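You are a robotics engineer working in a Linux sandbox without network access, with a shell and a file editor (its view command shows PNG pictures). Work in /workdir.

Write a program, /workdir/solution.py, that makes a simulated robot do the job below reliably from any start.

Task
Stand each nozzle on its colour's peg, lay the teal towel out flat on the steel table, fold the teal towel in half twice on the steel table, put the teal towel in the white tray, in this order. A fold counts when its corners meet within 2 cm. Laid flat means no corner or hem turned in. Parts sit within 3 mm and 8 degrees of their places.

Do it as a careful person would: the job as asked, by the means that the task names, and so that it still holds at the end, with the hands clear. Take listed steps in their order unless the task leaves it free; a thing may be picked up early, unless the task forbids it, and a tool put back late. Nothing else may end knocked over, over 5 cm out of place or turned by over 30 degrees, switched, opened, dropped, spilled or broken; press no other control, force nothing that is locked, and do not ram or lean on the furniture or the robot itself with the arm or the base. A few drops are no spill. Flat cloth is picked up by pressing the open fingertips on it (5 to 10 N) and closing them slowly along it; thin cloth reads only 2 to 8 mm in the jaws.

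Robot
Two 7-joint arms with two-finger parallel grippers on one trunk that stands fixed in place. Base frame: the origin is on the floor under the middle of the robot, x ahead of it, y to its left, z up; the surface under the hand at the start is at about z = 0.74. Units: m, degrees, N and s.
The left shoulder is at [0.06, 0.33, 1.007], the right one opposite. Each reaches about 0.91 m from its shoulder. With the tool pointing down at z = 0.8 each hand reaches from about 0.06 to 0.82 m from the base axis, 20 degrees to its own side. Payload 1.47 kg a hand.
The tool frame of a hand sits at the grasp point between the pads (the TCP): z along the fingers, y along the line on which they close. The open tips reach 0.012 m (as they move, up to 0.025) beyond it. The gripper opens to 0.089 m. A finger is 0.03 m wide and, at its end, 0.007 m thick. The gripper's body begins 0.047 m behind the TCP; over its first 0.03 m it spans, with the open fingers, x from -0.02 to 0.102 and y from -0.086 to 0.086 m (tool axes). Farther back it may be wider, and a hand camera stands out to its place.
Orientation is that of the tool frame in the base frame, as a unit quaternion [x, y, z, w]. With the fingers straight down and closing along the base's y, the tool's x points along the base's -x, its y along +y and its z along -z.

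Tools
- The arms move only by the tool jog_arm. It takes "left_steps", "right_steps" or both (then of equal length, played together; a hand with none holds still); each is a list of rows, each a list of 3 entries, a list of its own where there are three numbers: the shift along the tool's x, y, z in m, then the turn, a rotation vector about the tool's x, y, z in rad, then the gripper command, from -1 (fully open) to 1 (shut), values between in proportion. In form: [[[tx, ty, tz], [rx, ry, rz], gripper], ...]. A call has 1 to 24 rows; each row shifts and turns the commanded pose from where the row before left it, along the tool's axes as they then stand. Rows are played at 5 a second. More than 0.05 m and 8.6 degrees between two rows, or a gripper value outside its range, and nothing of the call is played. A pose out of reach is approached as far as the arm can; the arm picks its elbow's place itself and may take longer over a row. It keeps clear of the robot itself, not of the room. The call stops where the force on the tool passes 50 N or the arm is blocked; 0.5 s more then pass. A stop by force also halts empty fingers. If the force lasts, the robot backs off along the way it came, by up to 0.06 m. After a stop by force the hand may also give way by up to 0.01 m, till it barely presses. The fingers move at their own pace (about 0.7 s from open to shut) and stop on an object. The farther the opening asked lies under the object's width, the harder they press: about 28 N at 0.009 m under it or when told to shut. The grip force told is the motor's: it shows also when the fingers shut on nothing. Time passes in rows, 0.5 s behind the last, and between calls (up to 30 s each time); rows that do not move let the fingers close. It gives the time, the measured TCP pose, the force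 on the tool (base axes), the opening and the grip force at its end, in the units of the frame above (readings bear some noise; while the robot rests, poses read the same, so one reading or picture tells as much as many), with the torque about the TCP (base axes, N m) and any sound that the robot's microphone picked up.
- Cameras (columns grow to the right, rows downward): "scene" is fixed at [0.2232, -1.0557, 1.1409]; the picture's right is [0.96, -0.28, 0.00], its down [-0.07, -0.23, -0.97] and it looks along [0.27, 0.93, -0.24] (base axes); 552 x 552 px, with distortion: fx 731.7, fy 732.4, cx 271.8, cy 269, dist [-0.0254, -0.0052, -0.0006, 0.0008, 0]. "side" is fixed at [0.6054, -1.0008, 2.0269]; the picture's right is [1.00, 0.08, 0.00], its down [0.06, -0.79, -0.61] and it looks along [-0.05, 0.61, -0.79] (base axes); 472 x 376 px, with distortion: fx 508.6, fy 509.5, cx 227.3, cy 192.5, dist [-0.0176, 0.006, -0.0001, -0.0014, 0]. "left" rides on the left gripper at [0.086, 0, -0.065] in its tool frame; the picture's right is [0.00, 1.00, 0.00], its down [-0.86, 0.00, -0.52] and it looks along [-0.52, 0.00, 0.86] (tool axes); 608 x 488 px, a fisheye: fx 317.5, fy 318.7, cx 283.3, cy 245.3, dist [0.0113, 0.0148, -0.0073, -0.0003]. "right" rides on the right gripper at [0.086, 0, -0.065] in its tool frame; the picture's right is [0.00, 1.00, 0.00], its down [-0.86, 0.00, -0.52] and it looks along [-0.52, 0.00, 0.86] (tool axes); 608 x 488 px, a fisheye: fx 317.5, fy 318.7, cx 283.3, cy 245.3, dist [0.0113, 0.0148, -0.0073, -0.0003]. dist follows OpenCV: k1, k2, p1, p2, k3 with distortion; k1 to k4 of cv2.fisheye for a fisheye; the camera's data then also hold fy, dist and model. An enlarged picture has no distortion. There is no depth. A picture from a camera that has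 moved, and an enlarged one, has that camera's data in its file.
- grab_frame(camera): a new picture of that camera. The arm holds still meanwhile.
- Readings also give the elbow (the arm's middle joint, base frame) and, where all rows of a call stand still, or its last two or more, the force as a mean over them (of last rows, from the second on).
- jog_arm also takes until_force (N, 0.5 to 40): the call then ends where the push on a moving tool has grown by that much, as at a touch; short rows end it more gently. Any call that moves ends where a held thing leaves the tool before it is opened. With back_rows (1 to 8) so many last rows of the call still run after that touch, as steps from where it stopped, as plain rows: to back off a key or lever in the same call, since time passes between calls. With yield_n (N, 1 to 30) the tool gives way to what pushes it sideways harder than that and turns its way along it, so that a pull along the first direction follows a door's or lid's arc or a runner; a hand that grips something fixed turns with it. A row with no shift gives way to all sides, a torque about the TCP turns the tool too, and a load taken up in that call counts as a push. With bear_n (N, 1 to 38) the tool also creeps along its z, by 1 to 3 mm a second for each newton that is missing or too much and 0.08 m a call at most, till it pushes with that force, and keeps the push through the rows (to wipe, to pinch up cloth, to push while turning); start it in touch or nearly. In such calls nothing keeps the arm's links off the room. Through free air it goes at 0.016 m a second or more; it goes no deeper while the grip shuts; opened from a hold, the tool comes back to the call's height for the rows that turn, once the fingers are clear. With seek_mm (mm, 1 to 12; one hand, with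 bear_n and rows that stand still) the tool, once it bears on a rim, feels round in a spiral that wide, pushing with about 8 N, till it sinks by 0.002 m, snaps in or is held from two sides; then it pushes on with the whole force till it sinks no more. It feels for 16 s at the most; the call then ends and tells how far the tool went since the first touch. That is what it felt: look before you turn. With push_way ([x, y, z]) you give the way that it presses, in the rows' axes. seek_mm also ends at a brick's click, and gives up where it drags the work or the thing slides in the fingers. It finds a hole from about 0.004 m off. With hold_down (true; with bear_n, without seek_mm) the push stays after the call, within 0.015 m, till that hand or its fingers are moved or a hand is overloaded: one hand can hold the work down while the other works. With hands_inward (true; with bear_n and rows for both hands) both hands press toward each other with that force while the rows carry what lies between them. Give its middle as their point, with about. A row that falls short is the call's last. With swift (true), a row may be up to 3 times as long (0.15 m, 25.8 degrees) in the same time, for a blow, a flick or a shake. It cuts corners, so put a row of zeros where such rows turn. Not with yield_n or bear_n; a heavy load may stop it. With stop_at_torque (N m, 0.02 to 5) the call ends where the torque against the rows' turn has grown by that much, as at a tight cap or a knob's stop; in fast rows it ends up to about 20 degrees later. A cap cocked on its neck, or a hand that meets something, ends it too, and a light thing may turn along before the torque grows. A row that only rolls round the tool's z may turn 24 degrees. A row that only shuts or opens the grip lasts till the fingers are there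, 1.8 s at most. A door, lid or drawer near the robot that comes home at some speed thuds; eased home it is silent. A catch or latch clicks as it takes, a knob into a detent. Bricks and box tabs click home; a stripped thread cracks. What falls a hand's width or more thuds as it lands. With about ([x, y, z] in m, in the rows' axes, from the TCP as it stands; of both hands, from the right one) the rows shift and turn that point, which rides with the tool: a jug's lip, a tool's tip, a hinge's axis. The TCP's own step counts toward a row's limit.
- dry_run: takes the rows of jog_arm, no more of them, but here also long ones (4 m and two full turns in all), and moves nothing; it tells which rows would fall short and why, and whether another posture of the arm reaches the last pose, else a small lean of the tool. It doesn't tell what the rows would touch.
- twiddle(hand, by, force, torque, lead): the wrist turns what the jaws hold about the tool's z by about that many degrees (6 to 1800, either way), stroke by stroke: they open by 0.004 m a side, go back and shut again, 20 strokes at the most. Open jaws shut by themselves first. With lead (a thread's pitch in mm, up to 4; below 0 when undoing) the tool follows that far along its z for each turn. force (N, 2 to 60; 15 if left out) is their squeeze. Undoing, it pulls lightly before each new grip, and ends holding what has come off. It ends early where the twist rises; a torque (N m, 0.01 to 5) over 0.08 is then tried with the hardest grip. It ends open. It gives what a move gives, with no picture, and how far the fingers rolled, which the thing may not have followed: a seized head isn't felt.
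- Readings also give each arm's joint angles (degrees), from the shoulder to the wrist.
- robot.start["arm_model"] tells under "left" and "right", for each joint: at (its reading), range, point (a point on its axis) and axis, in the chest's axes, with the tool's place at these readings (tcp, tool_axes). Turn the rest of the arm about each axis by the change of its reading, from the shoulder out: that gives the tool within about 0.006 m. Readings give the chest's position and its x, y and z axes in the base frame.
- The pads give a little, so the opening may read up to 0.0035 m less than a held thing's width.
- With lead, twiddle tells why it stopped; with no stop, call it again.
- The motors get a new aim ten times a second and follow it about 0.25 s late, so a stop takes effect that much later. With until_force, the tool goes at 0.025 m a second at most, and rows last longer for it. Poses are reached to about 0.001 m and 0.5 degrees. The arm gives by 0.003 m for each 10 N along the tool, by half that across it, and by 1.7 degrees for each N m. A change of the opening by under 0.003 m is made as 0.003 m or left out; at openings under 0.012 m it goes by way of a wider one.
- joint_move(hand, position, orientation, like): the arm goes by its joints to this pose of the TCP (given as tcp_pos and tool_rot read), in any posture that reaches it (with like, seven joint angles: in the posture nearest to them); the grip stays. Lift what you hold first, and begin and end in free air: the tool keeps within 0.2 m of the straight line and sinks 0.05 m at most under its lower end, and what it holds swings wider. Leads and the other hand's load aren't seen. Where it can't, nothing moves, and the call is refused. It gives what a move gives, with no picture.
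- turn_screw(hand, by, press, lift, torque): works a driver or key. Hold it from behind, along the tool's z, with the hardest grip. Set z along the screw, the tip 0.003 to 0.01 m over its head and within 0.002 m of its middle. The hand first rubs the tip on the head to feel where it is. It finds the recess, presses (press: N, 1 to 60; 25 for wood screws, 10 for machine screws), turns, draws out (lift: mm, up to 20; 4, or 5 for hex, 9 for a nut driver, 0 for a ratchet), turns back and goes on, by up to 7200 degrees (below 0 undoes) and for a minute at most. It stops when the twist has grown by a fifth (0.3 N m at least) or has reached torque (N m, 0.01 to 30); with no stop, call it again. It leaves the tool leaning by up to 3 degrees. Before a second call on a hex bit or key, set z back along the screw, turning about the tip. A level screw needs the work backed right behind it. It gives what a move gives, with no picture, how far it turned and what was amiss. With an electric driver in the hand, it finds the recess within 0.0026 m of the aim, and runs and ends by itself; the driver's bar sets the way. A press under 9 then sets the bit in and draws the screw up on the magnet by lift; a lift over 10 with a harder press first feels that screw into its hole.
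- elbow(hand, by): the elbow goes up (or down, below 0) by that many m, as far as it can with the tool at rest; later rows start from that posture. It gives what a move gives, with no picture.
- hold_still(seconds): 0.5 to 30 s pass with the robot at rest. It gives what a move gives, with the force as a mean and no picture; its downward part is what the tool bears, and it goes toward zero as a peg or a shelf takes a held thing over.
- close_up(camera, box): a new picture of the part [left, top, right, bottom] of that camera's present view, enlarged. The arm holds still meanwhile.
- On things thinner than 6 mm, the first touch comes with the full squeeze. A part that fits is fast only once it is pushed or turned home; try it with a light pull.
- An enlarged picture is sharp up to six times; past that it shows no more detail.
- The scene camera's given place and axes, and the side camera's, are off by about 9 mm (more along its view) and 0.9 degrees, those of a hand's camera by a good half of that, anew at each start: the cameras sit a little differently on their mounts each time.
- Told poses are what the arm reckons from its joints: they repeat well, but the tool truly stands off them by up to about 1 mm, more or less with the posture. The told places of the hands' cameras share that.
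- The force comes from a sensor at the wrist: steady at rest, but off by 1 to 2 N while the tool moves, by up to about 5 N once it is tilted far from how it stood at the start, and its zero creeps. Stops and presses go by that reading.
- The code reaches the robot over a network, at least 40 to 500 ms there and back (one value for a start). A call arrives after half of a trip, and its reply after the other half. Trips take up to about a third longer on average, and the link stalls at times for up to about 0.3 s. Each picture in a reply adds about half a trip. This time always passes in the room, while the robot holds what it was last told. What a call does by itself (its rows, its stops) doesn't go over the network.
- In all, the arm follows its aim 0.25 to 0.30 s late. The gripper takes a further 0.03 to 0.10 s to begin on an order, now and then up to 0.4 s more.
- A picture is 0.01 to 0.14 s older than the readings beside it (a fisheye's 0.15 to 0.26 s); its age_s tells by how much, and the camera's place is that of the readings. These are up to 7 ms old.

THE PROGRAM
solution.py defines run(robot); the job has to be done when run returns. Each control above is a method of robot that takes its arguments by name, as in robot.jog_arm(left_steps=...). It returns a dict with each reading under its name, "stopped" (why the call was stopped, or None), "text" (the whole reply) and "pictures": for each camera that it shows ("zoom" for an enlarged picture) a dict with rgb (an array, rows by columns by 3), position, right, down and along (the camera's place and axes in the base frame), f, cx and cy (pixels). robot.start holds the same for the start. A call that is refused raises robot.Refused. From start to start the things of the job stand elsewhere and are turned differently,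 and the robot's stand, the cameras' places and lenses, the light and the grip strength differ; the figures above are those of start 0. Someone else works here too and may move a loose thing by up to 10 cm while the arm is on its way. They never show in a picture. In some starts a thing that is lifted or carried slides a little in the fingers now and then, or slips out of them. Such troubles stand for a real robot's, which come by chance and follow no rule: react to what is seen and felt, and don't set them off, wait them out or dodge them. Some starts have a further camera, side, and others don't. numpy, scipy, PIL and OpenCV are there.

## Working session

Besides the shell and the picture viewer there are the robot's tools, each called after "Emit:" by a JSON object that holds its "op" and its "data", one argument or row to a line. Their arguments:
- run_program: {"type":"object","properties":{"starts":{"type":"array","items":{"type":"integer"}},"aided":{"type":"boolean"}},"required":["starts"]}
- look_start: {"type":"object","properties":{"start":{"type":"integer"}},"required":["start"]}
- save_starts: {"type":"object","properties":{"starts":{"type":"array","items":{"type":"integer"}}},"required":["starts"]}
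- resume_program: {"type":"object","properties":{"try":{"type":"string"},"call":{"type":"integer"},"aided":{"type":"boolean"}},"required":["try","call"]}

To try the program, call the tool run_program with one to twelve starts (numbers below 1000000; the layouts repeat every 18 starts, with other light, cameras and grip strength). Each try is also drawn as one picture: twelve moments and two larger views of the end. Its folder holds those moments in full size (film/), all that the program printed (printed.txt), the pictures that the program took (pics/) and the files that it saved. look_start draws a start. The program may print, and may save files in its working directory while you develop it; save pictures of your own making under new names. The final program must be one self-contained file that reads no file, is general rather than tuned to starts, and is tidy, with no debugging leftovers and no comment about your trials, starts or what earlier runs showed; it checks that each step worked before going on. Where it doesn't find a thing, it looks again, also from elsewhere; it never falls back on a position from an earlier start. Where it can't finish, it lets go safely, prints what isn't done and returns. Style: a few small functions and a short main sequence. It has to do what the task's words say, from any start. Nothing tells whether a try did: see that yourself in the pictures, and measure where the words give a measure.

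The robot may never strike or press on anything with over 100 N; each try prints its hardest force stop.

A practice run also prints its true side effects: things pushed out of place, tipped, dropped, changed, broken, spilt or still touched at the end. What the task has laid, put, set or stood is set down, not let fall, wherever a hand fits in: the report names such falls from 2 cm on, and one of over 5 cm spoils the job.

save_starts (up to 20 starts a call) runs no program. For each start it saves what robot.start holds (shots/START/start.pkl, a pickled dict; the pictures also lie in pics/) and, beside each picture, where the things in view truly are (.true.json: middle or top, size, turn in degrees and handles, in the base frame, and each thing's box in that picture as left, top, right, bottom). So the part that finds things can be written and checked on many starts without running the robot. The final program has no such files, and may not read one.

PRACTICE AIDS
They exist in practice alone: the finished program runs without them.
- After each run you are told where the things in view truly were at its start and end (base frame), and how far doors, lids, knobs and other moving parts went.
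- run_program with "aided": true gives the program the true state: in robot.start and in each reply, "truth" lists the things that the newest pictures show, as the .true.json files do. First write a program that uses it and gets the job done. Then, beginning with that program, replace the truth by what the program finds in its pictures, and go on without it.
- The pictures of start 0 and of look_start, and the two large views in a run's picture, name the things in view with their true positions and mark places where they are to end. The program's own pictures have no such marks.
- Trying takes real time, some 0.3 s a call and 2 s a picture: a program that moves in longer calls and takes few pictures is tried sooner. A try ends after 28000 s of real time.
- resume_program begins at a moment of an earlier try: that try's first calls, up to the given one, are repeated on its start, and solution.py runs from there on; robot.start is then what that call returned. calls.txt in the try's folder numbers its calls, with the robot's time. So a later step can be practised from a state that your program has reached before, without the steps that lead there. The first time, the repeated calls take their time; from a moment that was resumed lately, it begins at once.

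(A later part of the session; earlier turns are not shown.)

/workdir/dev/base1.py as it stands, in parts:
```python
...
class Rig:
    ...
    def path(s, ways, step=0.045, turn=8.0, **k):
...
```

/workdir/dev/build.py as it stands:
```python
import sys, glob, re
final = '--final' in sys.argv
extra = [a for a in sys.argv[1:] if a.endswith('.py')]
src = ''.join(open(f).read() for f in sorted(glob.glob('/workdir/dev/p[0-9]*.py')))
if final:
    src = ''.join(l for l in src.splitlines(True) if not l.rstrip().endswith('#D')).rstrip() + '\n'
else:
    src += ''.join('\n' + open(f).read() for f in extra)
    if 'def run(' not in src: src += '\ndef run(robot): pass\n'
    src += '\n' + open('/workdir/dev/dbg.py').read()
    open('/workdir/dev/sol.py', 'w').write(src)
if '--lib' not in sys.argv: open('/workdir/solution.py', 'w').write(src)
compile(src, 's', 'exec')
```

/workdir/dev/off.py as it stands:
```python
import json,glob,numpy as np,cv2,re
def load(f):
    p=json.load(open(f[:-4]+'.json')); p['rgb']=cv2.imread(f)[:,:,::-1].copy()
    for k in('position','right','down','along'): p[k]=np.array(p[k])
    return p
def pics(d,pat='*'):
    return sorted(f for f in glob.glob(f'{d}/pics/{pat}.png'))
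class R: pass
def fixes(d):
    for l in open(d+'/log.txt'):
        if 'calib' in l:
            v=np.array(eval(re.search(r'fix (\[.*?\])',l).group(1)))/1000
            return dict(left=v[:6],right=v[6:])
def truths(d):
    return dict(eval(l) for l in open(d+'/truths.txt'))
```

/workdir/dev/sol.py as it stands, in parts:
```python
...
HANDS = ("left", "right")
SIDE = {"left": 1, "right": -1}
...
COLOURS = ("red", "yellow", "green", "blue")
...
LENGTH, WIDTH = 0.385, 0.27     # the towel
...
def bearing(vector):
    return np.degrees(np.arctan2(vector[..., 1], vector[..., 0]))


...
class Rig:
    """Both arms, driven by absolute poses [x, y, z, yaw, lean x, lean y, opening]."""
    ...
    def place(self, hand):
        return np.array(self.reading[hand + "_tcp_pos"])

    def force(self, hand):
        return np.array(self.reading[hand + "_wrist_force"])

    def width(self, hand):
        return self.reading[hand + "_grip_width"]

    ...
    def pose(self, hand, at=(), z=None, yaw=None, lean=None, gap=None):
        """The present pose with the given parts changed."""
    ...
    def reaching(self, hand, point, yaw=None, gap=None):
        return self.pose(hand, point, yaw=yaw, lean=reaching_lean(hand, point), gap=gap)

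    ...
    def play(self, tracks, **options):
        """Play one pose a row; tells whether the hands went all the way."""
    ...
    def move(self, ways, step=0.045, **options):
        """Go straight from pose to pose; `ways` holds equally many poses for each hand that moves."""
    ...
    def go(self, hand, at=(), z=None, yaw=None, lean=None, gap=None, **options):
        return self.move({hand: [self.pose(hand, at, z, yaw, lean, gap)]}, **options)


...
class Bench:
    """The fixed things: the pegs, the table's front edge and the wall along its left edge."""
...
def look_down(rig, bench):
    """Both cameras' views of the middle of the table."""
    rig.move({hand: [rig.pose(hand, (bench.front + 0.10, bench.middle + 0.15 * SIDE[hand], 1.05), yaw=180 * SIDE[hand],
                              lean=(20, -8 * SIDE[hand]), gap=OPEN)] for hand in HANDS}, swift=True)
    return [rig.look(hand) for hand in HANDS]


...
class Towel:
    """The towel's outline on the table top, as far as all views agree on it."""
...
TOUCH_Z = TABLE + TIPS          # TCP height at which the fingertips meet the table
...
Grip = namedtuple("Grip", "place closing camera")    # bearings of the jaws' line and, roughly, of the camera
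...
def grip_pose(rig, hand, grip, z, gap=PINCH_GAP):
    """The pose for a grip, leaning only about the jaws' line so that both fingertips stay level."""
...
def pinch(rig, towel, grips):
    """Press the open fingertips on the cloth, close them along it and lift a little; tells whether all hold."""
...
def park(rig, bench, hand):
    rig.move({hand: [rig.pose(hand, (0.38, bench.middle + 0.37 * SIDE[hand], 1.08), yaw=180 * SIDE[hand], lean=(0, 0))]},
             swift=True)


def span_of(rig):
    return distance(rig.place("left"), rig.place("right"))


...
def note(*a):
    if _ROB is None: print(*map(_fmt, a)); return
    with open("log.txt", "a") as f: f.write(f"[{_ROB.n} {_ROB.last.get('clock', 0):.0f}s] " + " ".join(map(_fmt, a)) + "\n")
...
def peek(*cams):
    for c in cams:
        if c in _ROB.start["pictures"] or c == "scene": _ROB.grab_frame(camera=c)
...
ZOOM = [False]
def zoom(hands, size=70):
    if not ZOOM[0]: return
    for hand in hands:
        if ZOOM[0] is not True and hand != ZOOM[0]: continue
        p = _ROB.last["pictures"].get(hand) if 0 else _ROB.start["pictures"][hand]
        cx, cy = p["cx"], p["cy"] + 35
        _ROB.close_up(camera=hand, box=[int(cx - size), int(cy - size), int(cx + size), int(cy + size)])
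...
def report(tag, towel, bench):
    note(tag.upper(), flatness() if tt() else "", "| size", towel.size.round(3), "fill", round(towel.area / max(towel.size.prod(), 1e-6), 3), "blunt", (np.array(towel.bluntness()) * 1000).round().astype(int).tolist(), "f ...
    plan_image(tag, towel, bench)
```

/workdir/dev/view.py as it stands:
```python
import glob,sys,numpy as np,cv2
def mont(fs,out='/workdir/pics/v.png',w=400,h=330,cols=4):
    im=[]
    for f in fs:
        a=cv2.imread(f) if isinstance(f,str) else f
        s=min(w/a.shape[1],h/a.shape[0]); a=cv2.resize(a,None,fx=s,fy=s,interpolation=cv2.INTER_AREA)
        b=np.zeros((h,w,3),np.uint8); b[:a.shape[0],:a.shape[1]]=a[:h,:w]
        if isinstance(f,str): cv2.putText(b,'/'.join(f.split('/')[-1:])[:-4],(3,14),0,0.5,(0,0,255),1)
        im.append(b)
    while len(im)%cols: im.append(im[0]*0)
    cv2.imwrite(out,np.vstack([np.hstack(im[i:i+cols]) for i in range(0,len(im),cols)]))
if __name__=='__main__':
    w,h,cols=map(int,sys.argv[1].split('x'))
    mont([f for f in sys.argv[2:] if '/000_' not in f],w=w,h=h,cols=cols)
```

View /workdir/pics/v.png

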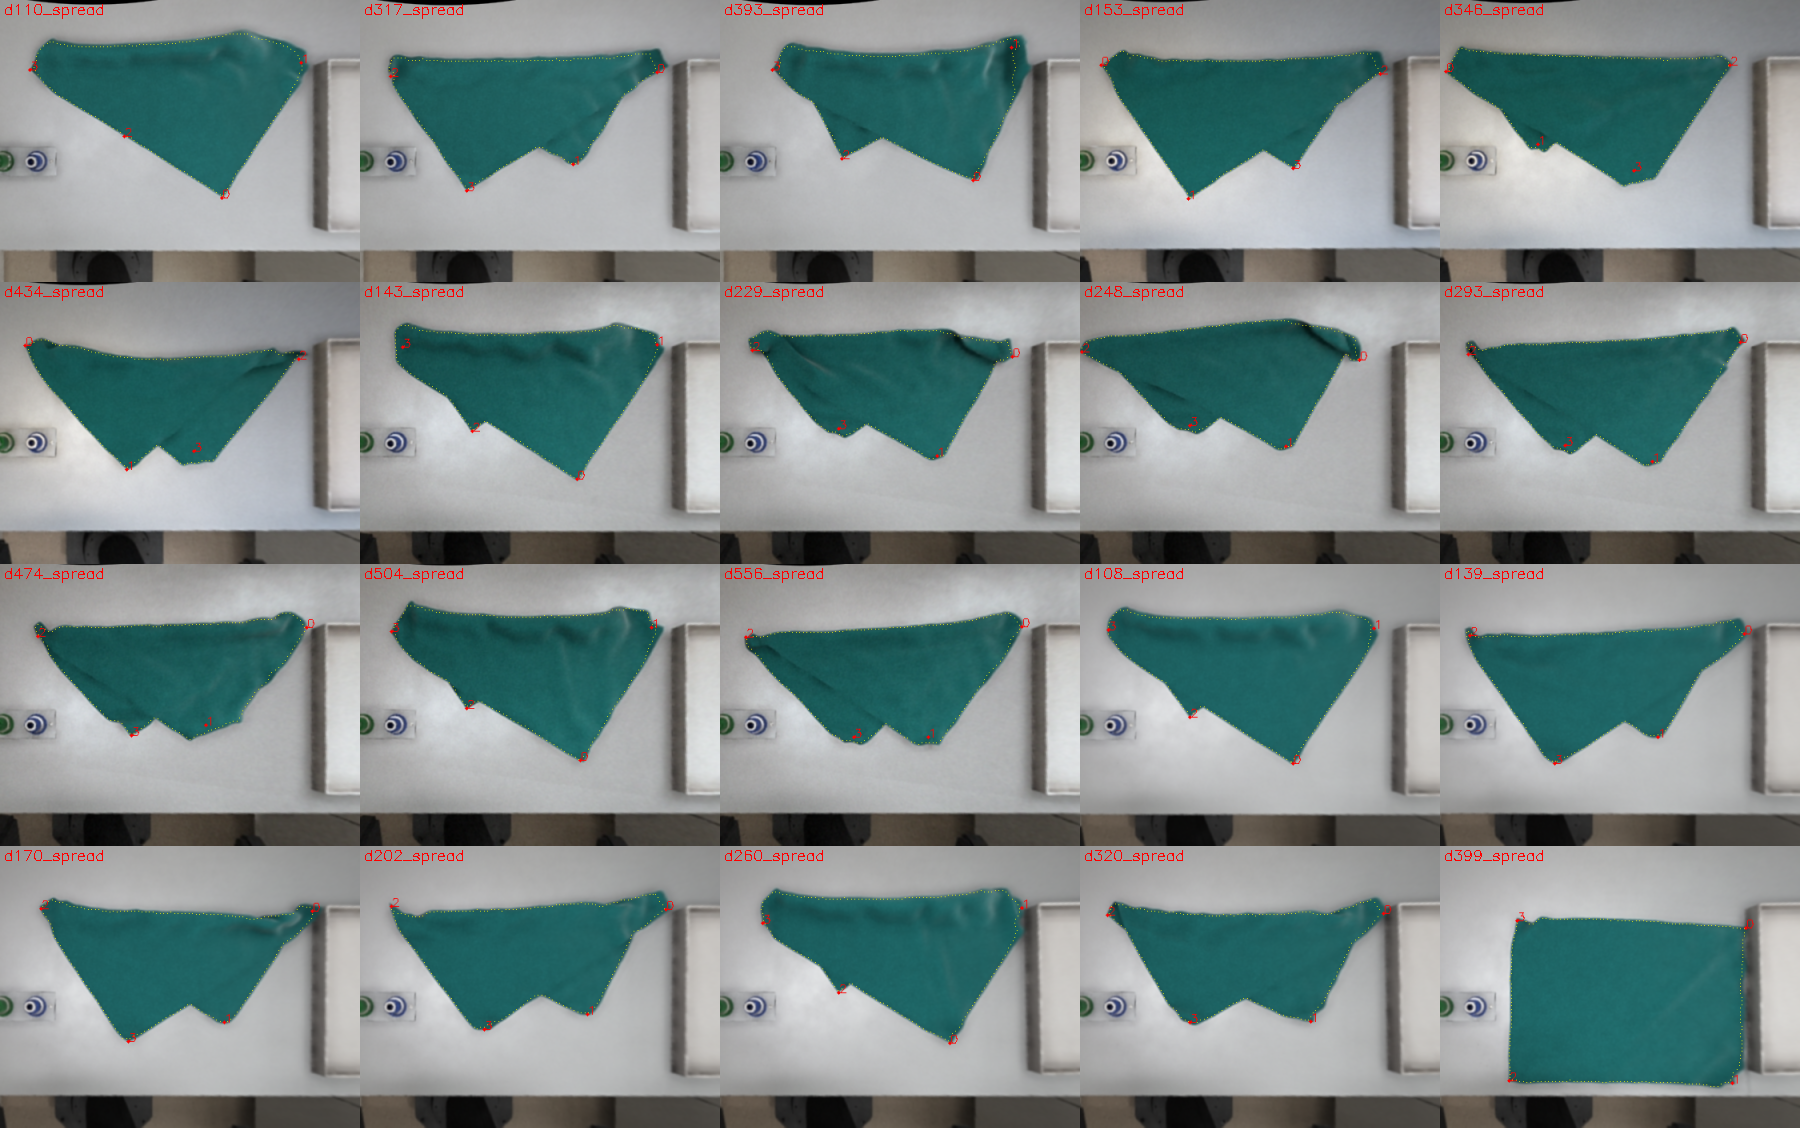

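```bash
cd /workdir/runs; ls 011_start48/pics/*zoom*.png | wc -l; python ../dev/view.py 220x220x8 $(ls 011_start48/pics/*zoom*.png) $(ls 011_start42/pics/*zoom*.png | tail -6)
```

```text
18
```

View /workdir/pics/v.png

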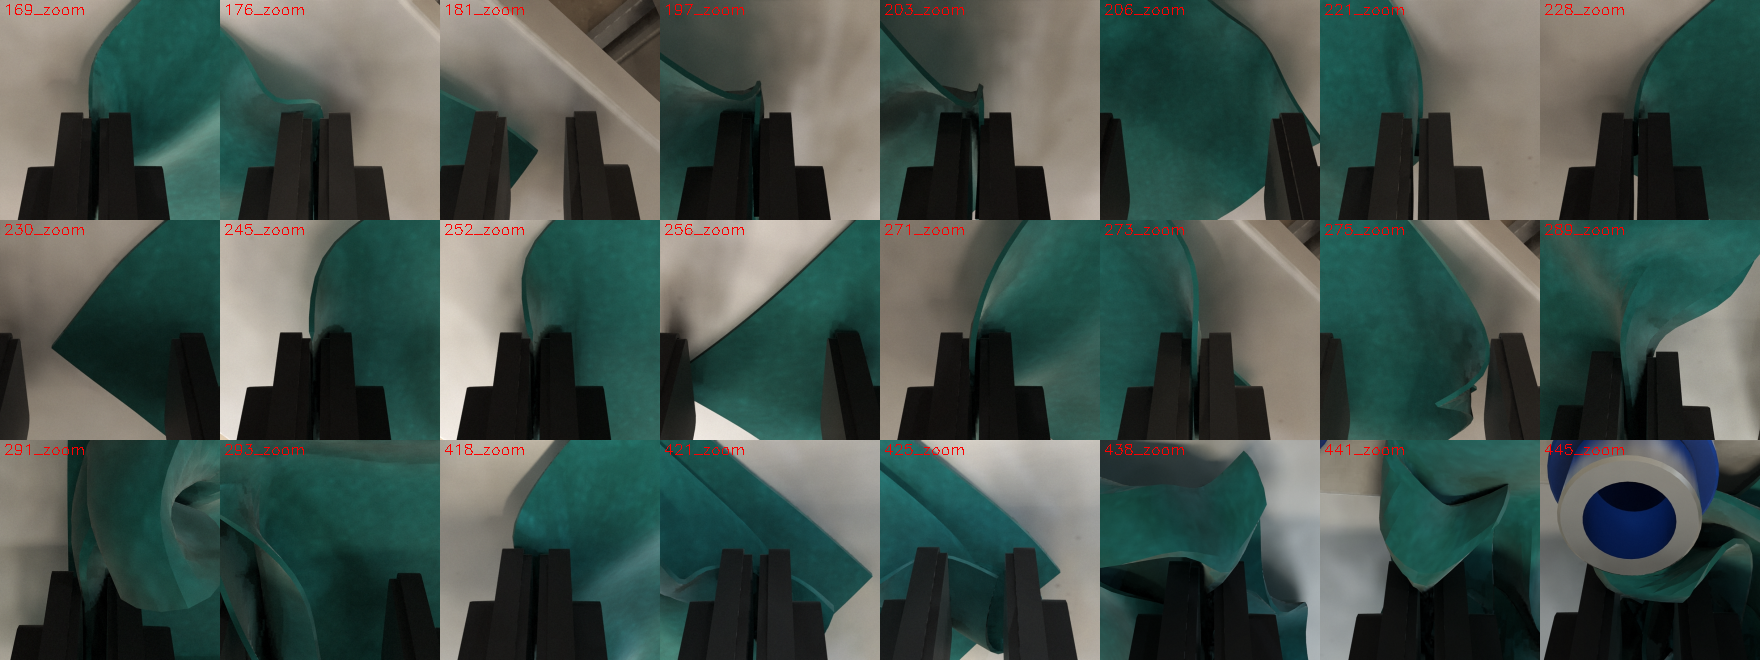

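```bash
cd /workdir/dev; cat > t11.py <<'EOF'
import re,glob,sys,collections
res=collections.defaultdict(list)
for d in sorted(glob.glob(f'/workdir/runs/{sys.argv[1]}')):
    z=None; hem=None
    for l in open(d+'/log.txt'):
        if 'SPREAD' in l and 'z[' in l:
            nz=eval(re.search(r'z(\[.*?\])',l).group(1)); o=float(re.search(r'open ([\d.]+)',l).group(1))
            if hem and o>0.85 and ok:
                for i in range(4): res[(hem[0],'held' if i in hem[1] else 'trail')].append(f"{z[i] if po>0.85 else '-'}>{nz[i]}")
            z=nz; po=o; hem=None; ok=False
        elif '] hem ' in l:
            w=l.split(); hem=(w[4][0]+w[5],[c[0] for c in eval(w[6])])
        elif 'taut' in l: ok=True
for k in sorted(res): print(k,' '.join(res[k]))
EOF
python t11.py '011*'; python sm.py '011_start3*' v | sed 's/0\.0/.0/g' | cut -c1-170;  cd ../runs; python ../dev/view.py 450x352x4 011_start41/d*_{fold1,fold2}.png 011_start42/d*_{fold1,fold2}.png 011_start48/d221_spread.png 011_start48/d*_{fold1,fold2,end}.png
```

```text
('Fdrop', 'held') 5>1 1>1 14>10 10>1 ->7 ->1 1>1 13>17
('Fdrop', 'trail') 4>1 6>9 1>1 17>17 ->6 ->14 14>15 8>4
('Fplain', 'held') 8>6 1>1 7>11 17>21 1>1 1>1 18>19 20>23 6>24 1>1 1>1 2>1 ->1 ->1 ->11 ->1 ->11 ->2 ->1 ->10
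('Fplain', 'trail') 9>8 1>1 1>1 22>7 11>11 5>2 17>18 13>5 10>11 17>16 4>10 1>1 ->1 ->7 ->1 ->1 ->16 ->1 ->3 ->2
('Freverse', 'held') ->9 ->1 1>1 4>22 ->1 ->1 22>18 28>20 14>10 9>17 8>4 1>1 4>7 1>1
('Freverse', 'trail') ->8 ->1 13>7 2>17 ->11 ->5 18>17 16>13 7>6 1>1 1>1 4>2 1>1 1>1
('Tplain', 'held') ->13 ->2 ->22 ->28 ->7 ->1 1>1 17>4 15>1 4>1
('Tplain', 'trail') ->1 ->4 ->18 ->16 ->14 ->9 10>8 1>1 1>4 17>1
('Twipe', 'held') 6>3 1>12 1>12 7>1 11>5 2>1 11>14 16>10 10>10 1>16 ->12 ->1 ->1 ->18 1>14 1>8 3>14 2>18
('Twipe', 'trail') 8>1 1>17 11>1 21>1 1>4 1>6 24>1 1>17 1>15 1>15 ->4 ->1 ->12 ->1 11>1 1>13 1>14 10>1
== 011_start36 wipe
108: 0.34 firstR[1,.004] w2.3 >L[3,.003] w2.3 T0.444
138: 0.6 firstR[0,.004] w2.1 >L[2,.062] w2.3 T0.394 >R[0,.005] w2.1 T0.408 >L[2,.004] w2.3 T0.417 >R[0,.004] w2.1 T0.400
213: 0.53 HEM-1 drop [[2,.019],[0,.024]] w3.6/2.9 T0.392
232: 0.51 firstL[2,.021] w3.9 >R[0,.005] w2.1 T0.414 >L[2,.004] w2.1 T0.439
278: 0.59 HEM1 reverse [[3,.019],[0,.017]] w2.3/2.3 T0.349
299: 0.87  229 225 | 392 362 | 456 423 z[9,8,1,1] | [0.395,0.25] blunt [2,21,8,12] HEM-1 plain [[2,.014],[1,.009]] w6.0/2.3 T0.356
321: 0.86  225 221 | 376 372 | 454 418 z[8,6,1,1] | [0.39,0.254] blunt [6,26,11,8] HEM-1 flip wipe [[2,.015],[1,.01]] w2.9/2.9 T0.329
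345: 0.87  212 217 | 382 375 | 457 411 z[1,3,12,17] | [0.4,0.254] blunt [23,5,14,15] firstL[2,.018] w2.9 >R[0,.006] w.0 >R[0,.066] w2.9 T0.349 >L[2,.006] w2.1 T0.364 >R[0
427: 0.59 firstR[1,.007] w2.1 >L[3,.057] w3.1 T0.393 >R[1,.005] w2.1 T0.395 >L[0,0.102] >L[0,0.113] w2.3 >R[2,.068] >R[2,.067] w2.9
515: 0.24 firstR[0,.065] w12.0 >L[2,.078] w2.9 T0.324 >R[0,.071] w12.5 T0.301 >L[2,.005] w.0 >L[2,.004] w.0 >L[2,.003] w1.6 T0.390 >R[0,.063] w7.5 T0.411
613: 0.63 HEM-1 plain [[2,.007],[0,.077]] w2.9/2.9 T0.384
== 011_start37 wipe
83: 0.26 firstR[1,.024] w1.9 >LNone >LNone >LNone
109: 0.27 firstR[3,.004] w2.4 >L[1,.079] w3.1 T0.351 >R[2,.005] >R[2,.005] w4.3 >L[1,.078] w2.4 T0.329 >R[3,.007] w2.9 T0.382
189: 0.54 firstR[2,.006] w1.9 >L[0,.067] w3.6 T0.387 >R[3,0.104] >R[3,.083] w3.1 >L[1,.058] >L[1,.055] w2.4 >R[3,.014] w2.9 T0.365
270: 0.53 HEM-1 drop [[1,.071],[3,.042]] w2.4/.0
284: 0.54 HEM-1 flip plain [[1,.072],[3,.043]] w2.4/3.6 T0.367
303: 0.54 firstR[3,.012] w4.8 >L[1,.005] w2.4 T0.385 >R[3,.006] w1.9 T0.433
348: 0.58 HEM-1 plain [[1,.06],[3,.019]] w13.2/1.9 T0.381
367: 0.58 firstL[0,.005] w2.4 >R[2,.03] w2.4 T0.434
398: 0.54 firstL[1,.006] w2.9 >R[3,.078] w3.6 T0.360 >L[0,0.103] w2.4 T0.290 >R[3,.059] w2.4 T0.334 >L[1,.007] >L[1,.007] >L[1,.007]
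494: 0.42 firstR[2,.006] w1.9 >L[1,.055] w3.6 T0.354 >R[3,.033] w2.9 T0.322 >L[0,.024] >L[0,.027] w10.3 >R[2,.088] w3.1 T0.280 MISS568 MISS570
573: 0.54 firstL[0,.006] w2.4 >R[2,.062] w3.6 T0.384 >L[1,.015] >L[1,.01] w4.3 >RNone >RNone >RNone
== 011_start38 open
82: 0.27 firstR[1,.022] w3.0 >L[2,.052] w3.3 T0.275 >R[1,.052] >R[1,.053] w3.0 >L[3,.032] w3.0 T0.363 >R[1,.031] w3.3 T0.376
161: 0.43 HEM1 flip plain [[3,.003],[0,.02]] w3.0/1.9 T0.355
180: 0.96  263 233 | 391 348 | 471 415 z[13,1,4,2] | [0.391,0.275] blunt [40,16,3,12] HEM1 reverse [[2,.018],[1,.02]] w1.9/2.2 T0.367
204: 0.97  264 248 | 373 380 | 468 442 z[7,1,22,17] | [0.394,0.277] blunt [22,9,7,19] HEM-1 plain [[3,.01],[0,.019]] w1.9/2.2 T0.371
226: 0.99  260 250 | 390 360 | 473 433 z[11,1,7,21] | [0.393,0.274] blunt [25,3,7,9] HEM1 flip wipe [[2,.017],[1,.019]] w1.5/2.2 T0.375
250: 0.99  261 272 | 380 385 | 475 458 z[1,12,1,1] | [0.394,0.276] blunt [5,10,12,7] firstL[3,.004] w2.2 >R[1,.014] w1.9 T0.436
280: 0.63 firstR[0,.005] w1.9 >L[2,.084] w2.2 T0.389 >R[0,.015] >R[0,.015] w2.2 >L[3,.012] >L[3,.007] w3.0 >R[1,.012] w3.0 T0.408
363: 0.56 firstR[0,.005] w.0
376: 0.55 firstL[2,.005] w1.5 >R[0,.099] w1.0 LOST0.44 >L[3,.005] w3.0 T0.366 >R[1,.005] w1.9 T0.420
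436: 0.62 HEM1 flip wipe [[2,.018],[1,.019]] w1.9/.0
450: 0.64 HEM-1 drop [[3,.016],[0,.039]] w3.0/4.1 T0.392
== 011_start39 open
80: 0.29 firstR[1,.004] w1.9 >L[3,.03] w2.5 T0.416 >R[1,.003] w1.9 T0.414 >L[0,.007] >L[3,.005] w2.5 >R[1,.018] >R[1,.017] >R[1,.019]
178: 0.52 firstL[3,.061] w2.5 >RNone >RNone >RNone
205: 0.31 firstL[3,.004] w3.7 >R[1,.003] w1.9 T0.406 >L[3,.033] w8.1 T0.431
252: 0.61 HEM-1 flip plain [[3,.071],[1,.021]] w4.3/1.9 T0.405
271: 0.53 HEM-1 reverse [[3,.024],[0,.019]] w2.5/1.9 T0.368
293: 0.92  256 251 | 358 354 | 458 415 z[1,11,5,1] | [0.382,0.285] blunt [28,5,23,25] HEM-1 plain [[3,.01],[0,.019]] w2.8/1.9 T0.339
315: 0.9  238 259 | 364 352 | 452 419 z[1,11,2,1] | [0.378,0.284] blunt [33,4,25,27] HEM1 flip wipe [[2,.02],[1,.015]] w1.9/2.5 T0.363
340: 0.93  254 263 | 370 353 | 454 434 z[4,5,1,6] | [0.384,0.287] blunt [23,22,28,19] HEM-1 drop [[2,.02],[1,.016]] w2.5/1.9 T0.344
362: 0.92  258 259 | 358 361 | 448 438 z[1,1,1,9] | [0.376,0.283] blunt [21,15,21,19] HEM1 flip plain [[3,.017],[0,.02]] w2.5/1.9 T0.352
384: 0.84  244 256 | 352 313 | 413 418 z[10,8,2,11] | [0.371,0.275] blunt [25,16,42,29] firstR[0,.003] w1.9 >L[2,.006] >L[2,.005] >L[2,.005]
435: 0.34 firstR[0,.03] w2.8 >L[2,.007] w2.5 T0.341 >RNone >RNone >RNone
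```

View /workdir/pics/v.png

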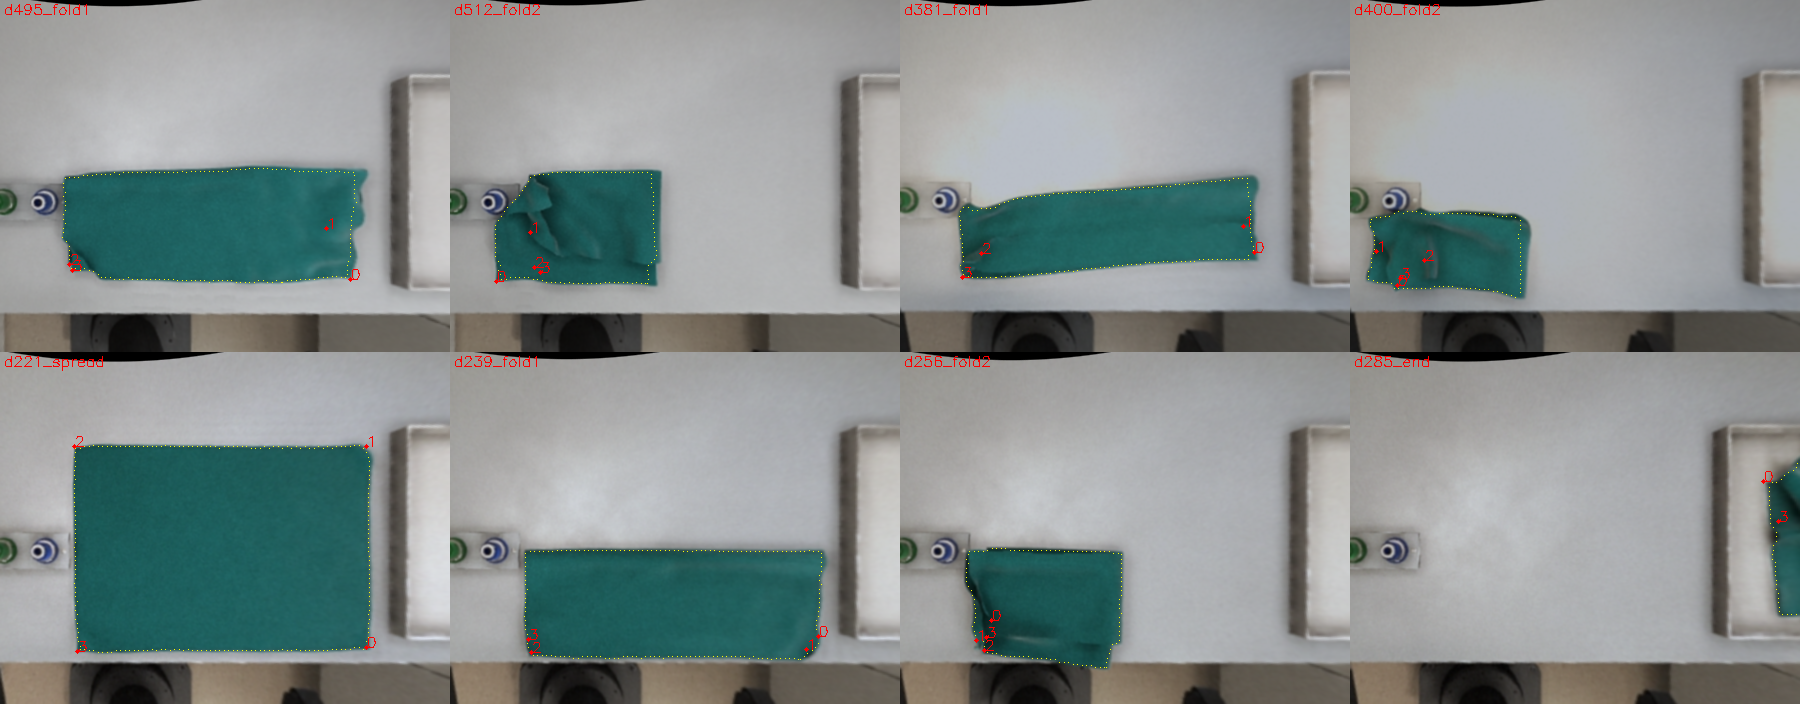

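```bash
cd /workdir/dev; cat > rs.py <<'EOF'
"""rs.py RUN: writes r0.py, the state that a resumed program lacks."""
import sys,re,pickle,json,numpy as np
from off import *
d='/workdir/runs/'+sys.argv[1]
st=pickle.load(open('/workdir/shots/0/start.pkl','rb'))
model=json.loads(json.dumps(st['arm_model'],default=lambda a:np.asarray(a).tolist()))
fx=fixes(d); log=open(d+'/log.txt').read()
pegs=np.array(eval(re.search(r'pegs (\[.*?\])',log).group(1))).reshape(4,2)
cams={h:{k:v for k,v in json.load(open(pics(d,'*'+h)[0][:-4]+'.json')).items() if k in('cx','cy')} for h in('left','right')}
open('r0.py','w').write(f'''
def resumed(robot):
    robot.start.setdefault("arm_model", {model!r})
    robot.start.setdefault("chest position", [0.0, 0.0, 1.0071])
    robot.start["pictures"] = {cams!r}
    rig = Rig(robot)
    rig.fix = dict(left=np.array({fx['left'].tolist()}), right=np.array({fx['right'].tolist()}))
    bench = Bench.__new__(Bench)
    pegs = np.array({pegs.tolist()})
    bench.pegs, bench.rack = dict(zip(COLOURS, pegs)), pegs.mean(0)
    bench.front, bench.middle = bench.rack[0] - 0.142, pegs[:, 1].min() - 0.043 - LENGTH / 2
    rig.wall = bench.wall = bench.rack[1] + 0.245
    return rig, bench
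''')
EOF
python rs.py 011_start48; grep -n "^22[01] " ../runs/011_start48/calls.txt
cat > e10.py <<'EOF'
def ridge_track(rig, hand, ridge_at, way, hang, stations, yaw):
    return [rig.pose(hand, ridge_at + x * way, TOUCH_Z + h, yaw, -tilt * way) for x, h, tilt in stations]

def run(robot):
    rig, bench = resumed(robot)
    towel = Towel(look_down(rig, bench)); report("spread", towel, bench)
    ZOOM[0] = "right"
    grips = {hand: Grip(towel.centre + side * (towel.size[0] / 2 - 0.022) * towel.along, bearing(towel.across), 90 * side) for hand, side in SIDE.items()}
    if not pinch(rig, towel, grips): return
    hang = 0.115
    half = span_of(rig) / 2
    at = {hand: np.array([bench.front + 0.05, bench.middle - 0.01 + side * half]) for hand, side in SIDE.items()}
    way = np.array([1., 0])
    rig.move({hand: [rig.pose(hand, z=TOUCH_Z + hang + 0.02)] for hand in HANDS}, step=0.02)
    peek("scene")
    rig.move({hand: [rig.pose(hand, at[hand], yaw=270 * SIDE[hand])] for hand in HANDS}, step=0.02)
    rig.move({hand: ridge_track(rig, hand, at[hand], way, hang, [(0.0, hang + 0.005, 0), (0.09, hang - 0.03, 10)], 270 * SIDE[hand]) for hand in HANDS}, step=0.015)
    peek("scene")
    rig.move({hand: ridge_track(rig, hand, at[hand], way, hang, [(0.17, 0.03, 35), (0.195, 0.008, 40)], 270 * SIDE[hand]) for hand in HANDS}, step=0.015)
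    peek("scene")
    rig.move({hand: [rig.pose(hand, gap=0.015)] for hand in HANDS})
    rig.move({hand: [rig.pose(hand, rig.aim[hand][:2] + 0.03 * way, z=TOUCH_Z + 0.025), rig.pose(hand, rig.aim[hand][:2] + 0.04 * way, z=TOUCH_Z + 0.09)] for hand in HANDS}, step=0.02)
    towel = Towel(look_down(rig, bench)); report("fold1", towel, bench)
    peek("scene")
    park(rig, bench, "left")
    if not pinch(rig, towel, {"right": Grip(towel.centre, bearing(towel.along), 0)}): return
    hang = 0.175
    rig.go("right", z=TOUCH_Z + hang + 0.02, step=0.02)
    peek("scene")
    at = np.array([bench.front + 0.17, bench.middle + 0.11]); way = np.array([0, -1.])
    rig.go("right", at, yaw=-180, step=0.02)
    rig.move({"right": ridge_track(rig, "right", at, way, hang, [(0.0, hang + 0.005, 0), (0.09, hang - 0.03, 10)], -180)}, step=0.015)
    peek("scene")
    rig.move({"right": ridge_track(rig, "right", at, way, hang, [(0.22, 0.03, 35), (0.245, 0.012, 40)], -180)}, step=0.015)
    peek("scene")
    rig.go("right", gap=0.02)
    hand = "right"
    rig.move({hand: [rig.pose(hand, rig.aim[hand][:2] + 0.03 * way, z=TOUCH_Z + 0.03), rig.pose(hand, rig.aim[hand][:2] + 0.04 * way, z=TOUCH_Z + 0.09)]}, step=0.02)
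    towel = Towel(look_down(rig, bench)); report("fold2", towel, bench)
    peek("scene")
EOF
python build.py r0.py e10.py
```

```text
220:220 377.8 s grab_frame
221:221 378.4 s grab_frame
```

Emit:
{"op": "resume_program", "data": {
  "try": "011_start48",
  "call": 221,
  "aided": true
}}

```text
start 48: the program ran to its end; ended at 456 s after 50 calls; force stops 0; side effects: none; picture: runs/012_start48/film.png
truly, at the start (base frame, m): red flow nozzle middle [0.455, 0.234, 0.762], turned 134.0 degrees; yellow flow nozzle middle [0.642, 0.106, 0.762], turned -38.0 degrees; green flow nozzle middle [0.424, 0.175, 0.762], turned 94.0 degrees; blue flow nozzle middle [0.455, 0.443, 0.762], turned 1.0 degrees; teal towel middle [0.579, -0.08, 0.759], its own corners [[0.523, -0.075, 0.741], [0.494, -0.21, 0.741], [0.586, -0.177, 0.758], [0.718, 0.019, 0.741]], 37% lying open; steel table top [0.685, -0.05, 0.74], turned -90.0 degrees; white tray top [0.565, -0.365, 0.744], turned -90.0 degrees
truly, at the end (base frame, m): red flow nozzle middle [0.539, 0.336, 0.772], turned 135.0 degrees; yellow flow nozzle middle [0.539, 0.282, 0.772], turned -38.0 degrees; green flow nozzle middle [0.54, 0.228, 0.772], turned 95.0 degrees; blue flow nozzle middle [0.54, 0.174, 0.772], turned 1.0 degrees; teal towel middle [0.575, -0.103, 0.745], its own corners [[0.505, -0.027, 0.741], [0.545, -0.021, 0.741], [0.52, -0.003, 0.741], [0.517, 0.0, 0.742]], 27% lying open; steel table top [0.685, -0.05, 0.74], turned -90.0 degrees; white tray top [0.564, -0.405, 0.744], turned -90.0 degrees; white tray middle [0.564, -0.405, 0.752], turned -90.0 degrees; bench multimeter range knob middle [0.579, -0.638, 0.949], turned to 0.0 degrees (shut 0.0, open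 180.0)
truly, parts that move: bench multimeter range knob turns from 0 (shut) to 180 (open) degrees: 0 at the start, 0 to 0 on the way, 0 at the end
```

```bash
cd /workdir/runs; grep -v changed 012_start48/log.txt | cut -c1-190; python - <<'EOF'
import sys,glob,cv2
sys.path.insert(0,'/workdir/dev')
from view import mont
d='/workdir/runs/012_start48'
ims=[cv2.imread(f) for f in sorted(glob.glob(d+'/d*.png'))[1:]]+[cv2.imread(f)[130:470,100:500] for f in sorted(glob.glob(d+'/pics/*scene.png')) if '/000' not in f]+[cv2.imread(f) for f in sorted(glob.glob(d+'/pics/*zoom.png'))]
mont(ims,w=400,h=340,cols=4)
EOF
```

```text
[3 380s] SPREAD sides 268 273 | 389 386 | 472 473 z[7, 1, 1, 1] open 0.99 | size [0.396,0.276] fill 0.983 blunt [6,7,10,8] flaws [8,36,10,8]
[10 392s]   press [[[0.543,0.116,0.762,269.838,0.324,0.162,0.04],6.6],[[0.542,-0.236,0.761,-270.324,0.08,-0.243,0.04],8.4]]
[12 396s]   lifted [0.0023,0.0023]
[18 404s]   tuck inf 0.4529 [9.4,26.1,16.6,102.0,-3.4,62.0,116.7] [-2.0,28.0,30.0,102.0,-11.0,63.0,122.0]
[20 408s]   MISS left [0.6425,0.1042,0.773,270.0,-40.0,-0.0,0.0] [0.6063,0.1035,0.8015]
[20 408s]   MISS right [0.6425,-0.2478,0.773,-270.0,-40.0,-0.0,0.0] [0.6176,-0.248,0.7944]
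[22 409s]   tuck inf 0.4544 [14.1,77.1,21.1,22.3,-8.6,111.4,113.3] [10.0,79.0,42.0,23.0,-28.0,112.0,117.0]
[24 412s]   MISS left [0.6463,0.1035,0.855,269.663,-31.6901,0.0932,0.015] [0.6068,0.104,0.8012]
[24 412s]   MISS right [0.6576,-0.248,0.855,-270.0,-34.6403,0.2468,0.015] [0.6247,-0.2479,0.7925]
[24 412s]   tuck inf inf [13.6,76.5,22.2,23.9,-9.4,110.6,113.6] [14.0,76.0,22.0,24.0,-9.0,111.0,114.0]
[27 415s] FOLD1 sides 8 11 | 385 384 | 385 384 z[14, 9, 1, 1] open 0.52 | size [0.398,0.138] fill 0.981 blunt [4,8,2,10] flaws [21,8,9,10]
[34 428s]   press [[[0.558,-0.07,0.762,-179.771,-0.115,-0.0,0.04],8.1]]
[36 436s]   lifted [0.0027]
[49 454s] FOLD2 sides 40 4 | 31 30 | 28 35 z[1, 1, 1, 2] open 0.27 | size [0.198,0.15] fill 0.95 blunt [7,14,12,3] flaws [10,4,7,15]
```

View /workdir/pics/v.png

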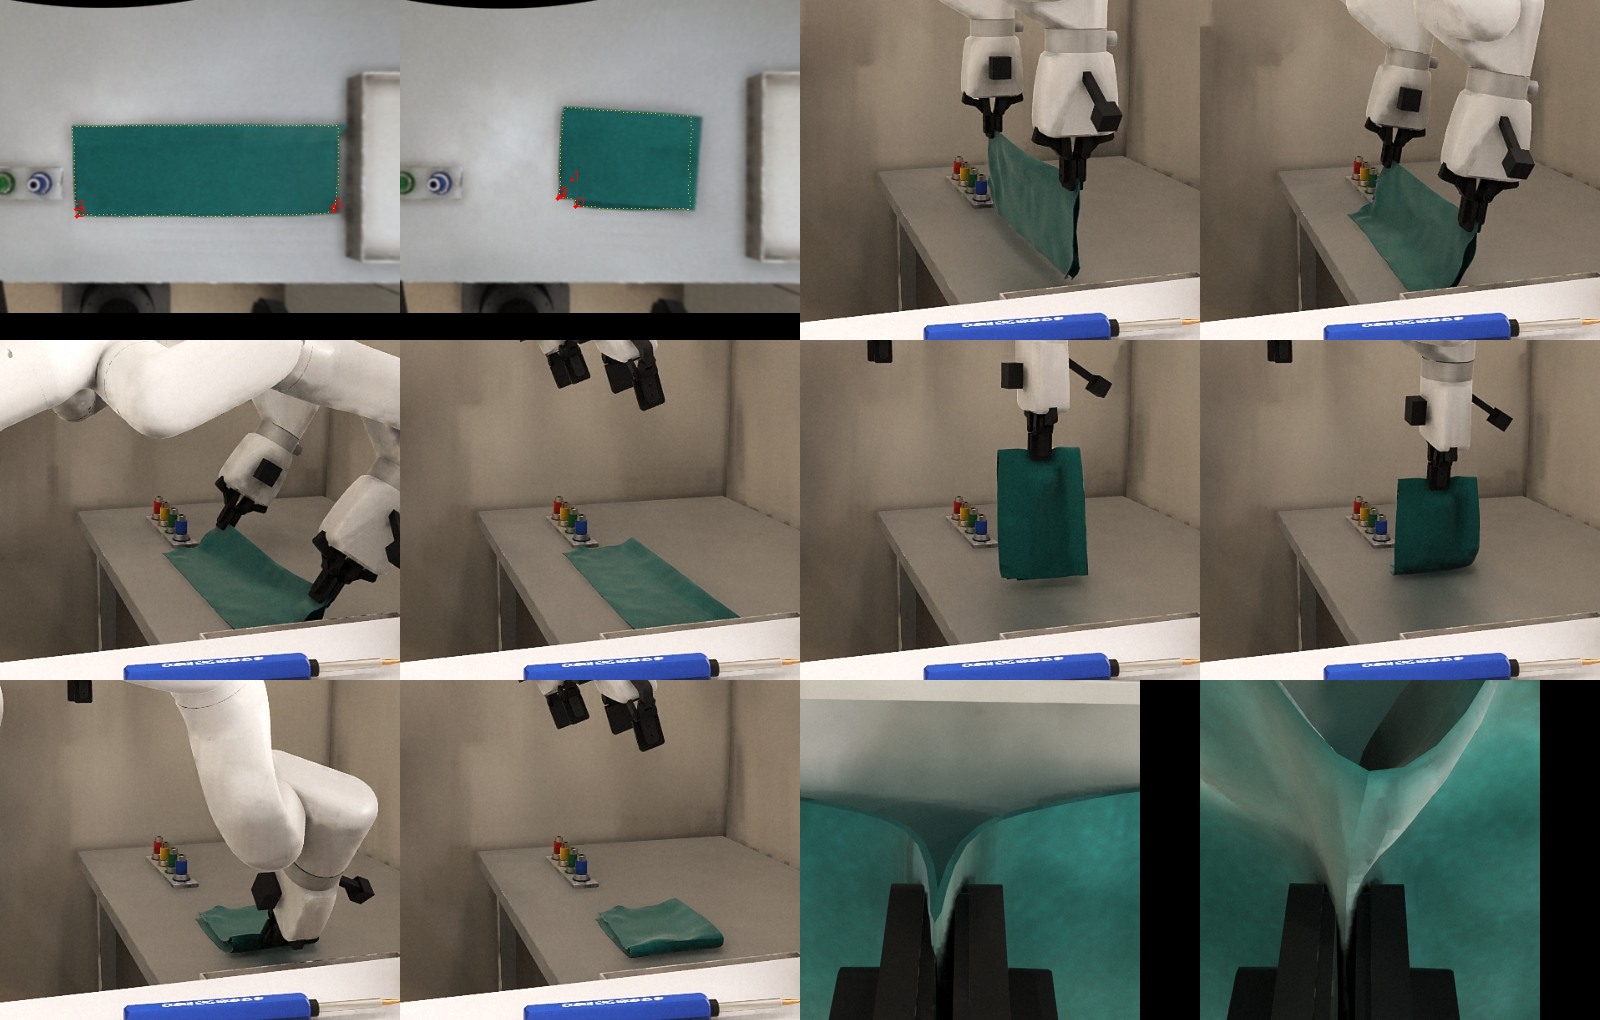

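```bash
cd /workdir/dev; cat > e10.py <<'EOF'
def ridge_track(rig, hand, ridge_at, way, stations, yaw):
    return [rig.pose(hand, ridge_at + x * way, TOUCH_Z + h, yaw, -tilt * way) for x, h, tilt in stations]

def fold1(rig, bench, towel):
    grips = {hand: Grip(towel.centre + side * (towel.size[0] / 2 - 0.022) * towel.along, bearing(towel.across), 90 * side) for hand, side in SIDE.items()}
    if not pinch(rig, towel, grips): return
    hang = 0.115
    half = span_of(rig) / 2
    at = {hand: np.array([bench.front + 0.28, bench.middle - 0.01 + side * half]) for hand, side in SIDE.items()}
    way = np.array([-1., 0])
    rig.move({hand: [rig.pose(hand, z=TOUCH_Z + hang + 0.02), rig.reaching(hand, (*at[hand], TOUCH_Z + hang + 0.02), yaw=270 * SIDE[hand])] for hand in HANDS}, step=0.025)
    rig.move({hand: ridge_track(rig, hand, at[hand], way, [(0.01, hang + 0.005, 10), (0.09, hang - 0.03, 15), (0.17, 0.035, 30), (0.185, 0.02, 35)], 270 * SIDE[hand]) for hand in HANDS}, step=0.015)
    rig.move({hand: [rig.pose(hand, gap=0.015)] for hand in HANDS})
    rig.move({hand: [rig.pose(hand, rig.aim[hand][:2] + 0.03 * way, z=TOUCH_Z + 0.05), rig.pose(hand, rig.aim[hand][:2] + 0.04 * way, z=TOUCH_Z + 0.09)] for hand in HANDS}, step=0.02)

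def test(rig, place, closing, gap, press, rows=3):
    h = "right"
    rig.move({h: [grip_pose(rig, h, Grip(place, closing, 0), TOUCH_Z + 0.035, gap)]})
    rig.go(h, z=TOUCH_Z - 0.02, until_force=4)
    z = rig.aim[h][2] - press
    rig.go(h, z=z)
    f = rig.force(h)[2]
    if gap > 0.05:
        rig.play({h: [rig.pose(h, gap=g) for g in np.linspace(gap, 0, rows + 1)[1:]]}, bear_n=max(2, float(f)))
    else:
        rig.move({h: [rig.pose(h, gap=g) for g in np.linspace(gap, 0, rows + 1)[1:]]})
    f2 = rig.force(h)[2]; z2 = rig.place(h)[2]
    rig.go(h, z=z2 + 0.025)
    note("TEST", place, gap, press, "z", z, z2, "F", f, f2, "w", rig.width(h))
    zoom([h], 100)
    rig.go(h, z=z2)
    rig.move({h: [rig.pose(h, gap=g) for g in np.linspace(0, gap, 3)[1:]]})
    rig.go(h, z=TOUCH_Z + 0.04)

def run(robot):
    rig, bench = resumed(robot)
    towel = Towel(look_down(rig, bench)); report("spread", towel, bench)
    fold1(rig, bench, towel)
    towel = Towel(look_down(rig, bench)); report("fold1", towel, bench)
    park(rig, bench, "left")
    ZOOM[0] = "right"
    c = bearing(towel.along)
    for along, across, gap, press in ((0.12, 0, 0.04, 0.001), (0.04, -0.03, 0.04, 0.0045), (-0.04, 0, 0.07, 0.0045), (-0.12, 0, 0.04, 0.009), (0.12, 0.06, 0.04, 0.0045), (0.04, 0.03, 0.05, 0.0045), (-0.1, -0.02, 0.05, 0.0045)):
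        test(rig, towel.centre + along * towel.along + across * towel.across, c, gap, press)
    towel = Towel(look_down(rig, bench)); report("fold1", towel, bench)
EOF
python build.py r0.py e10.py
```

```text
(no output)
```

Emit:
{"op": "resume_program", "data": {
  "try": "011_start48",
  "call": 221,
  "aided": true
}}

```text
start 48: the program ran to its end; ended at 545 s after 88 calls; force stops 0; side effects: none; picture: runs/013_start48/film.png
truly, at the start (base frame, m): red flow nozzle middle [0.455, 0.234, 0.762], turned 134.0 degrees; yellow flow nozzle middle [0.642, 0.106, 0.762], turned -38.0 degrees; green flow nozzle middle [0.424, 0.175, 0.762], turned 94.0 degrees; blue flow nozzle middle [0.455, 0.443, 0.762], turned 1.0 degrees; teal towel middle [0.579, -0.08, 0.759], its own corners [[0.523, -0.075, 0.741], [0.494, -0.21, 0.741], [0.586, -0.177, 0.758], [0.718, 0.019, 0.741]], 37% lying open; steel table top [0.685, -0.05, 0.74], turned -90.0 degrees; white tray top [0.565, -0.365, 0.744], turned -90.0 degrees
truly, at the end (base frame, m): red flow nozzle middle [0.539, 0.336, 0.772], turned 135.0 degrees; yellow flow nozzle middle [0.539, 0.282, 0.772], turned -38.0 degrees; green flow nozzle middle [0.54, 0.228, 0.772], turned 95.0 degrees; blue flow nozzle middle [0.54, 0.174, 0.772], turned 1.0 degrees; teal towel middle [0.563, -0.059, 0.744], its own corners [[0.612, -0.246, 0.741], [0.591, -0.232, 0.743], [0.639, 0.111, 0.749], [0.632, 0.129, 0.747]], 48% lying open; steel table top [0.685, -0.05, 0.74], turned -90.0 degrees; white tray top [0.564, -0.405, 0.744], turned -90.0 degrees; white tray middle [0.564, -0.405, 0.752], turned -90.0 degrees; bench multimeter range knob middle [0.579, -0.638, 0.949], turned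 to 0.0 degrees (shut 0.0, open 180.0)
truly, parts that move: bench multimeter range knob turns from 0 (shut) to 180 (open) degrees: 0 at the start, 0 to 0 on the way, 0 at the end
```

```bash
cd /workdir/dev; cat > show.py <<'EOF'
import sys,glob,cv2,os
from view import mont
d=sorted(glob.glob('/workdir/runs/*'))[-1] if len(sys.argv)<2 or sys.argv[1]=='-' else '/workdir/runs/'+sys.argv[1]
os.system(f"grep -v -e changed -e SPREAD -e press {d}/log.txt | cut -c1-170")
ims=[cv2.imread(f) for f in sorted(glob.glob(d+'/d*.png'))[1:]]+[cv2.imread(f)[130:470,100:500] for f in sorted(glob.glob(d+'/pics/*scene.png')) if '/000' not in f]+[cv2.imread(f) for f in sorted(glob.glob(d+'/pics/*zoom.png'))]
w=int(sys.argv[2]) if len(sys.argv)>2 else 300
mont(ims,w=w,h=int(w*0.85),cols=1600//w)
EOF
python show.py
```

```text
[12 397s]   lifted [0.0023,0.0023]
[13 401s]   tuck inf 0.4559 [11.9,42.0,13.2,68.7,-9.5,70.3,114.9] [29.0,42.0,-15.0,68.0,11.0,70.0,105.0]
[17 412s]   tuck inf 0.4589 [128.9,22.0,-94.2,153.7,-18.5,-0.4,148.6] [129.0,27.0,-85.0,153.0,28.0,0.0,112.0]
[21 418s] FOLD1 sides 9 6 | 387 387 | 390 384 z[1, 1, 5, 1] open 0.51 | size [0.398,0.139] fill 0.98 blunt [6,3,11,5] flaws [14,37,16,7]
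[27 432s] TEST [0.5544,0.0468] 0.04 0.001 z 0.7655 0.768 F 1.7 5.5 w 0.0023
[36 450s] TEST [0.5239,-0.033] 0.04 0.0045 z 0.762 0.7666 F 8.5 9.9 w 0.0023
[45 464s] TEST [0.5534,-0.1132] 0.07 0.0045 z 0.7565 0.7678 F 7.8 9.1 w 0.0059
[54 482s] TEST [0.5529,-0.1932] 0.04 0.009 z 0.758 0.7673 F 16. 17.6 w 0.002
[59 489s]   MISS right [0.6144,0.0464,0.8,-180.3581,0.0,0.0,0.04] [0.6137,0.0359,0.7989]
[63 501s] TEST [0.6144,0.0464] 0.04 0.0045 z 0.7629 0.7675 F 7.1 7.8 w 0.0031
[72 520s] TEST [0.5839,-0.0334] 0.05 0.0045 z 0.761 0.767 F 7. 9.8 w 0.0023
[81 537s] TEST [0.533,-0.1731] 0.05 0.0045 z 0.7614 0.7674 F 7.9 9.9 w 0.0043
[88 544s] FOLD1 sides 25 19 | 346 376 | 358 363 z[1, 3, 9, 7] open 0.48 | size [0.375,0.14] fill 0.945 blunt [10,9,15,15] flaws [14,14,15,6]
```

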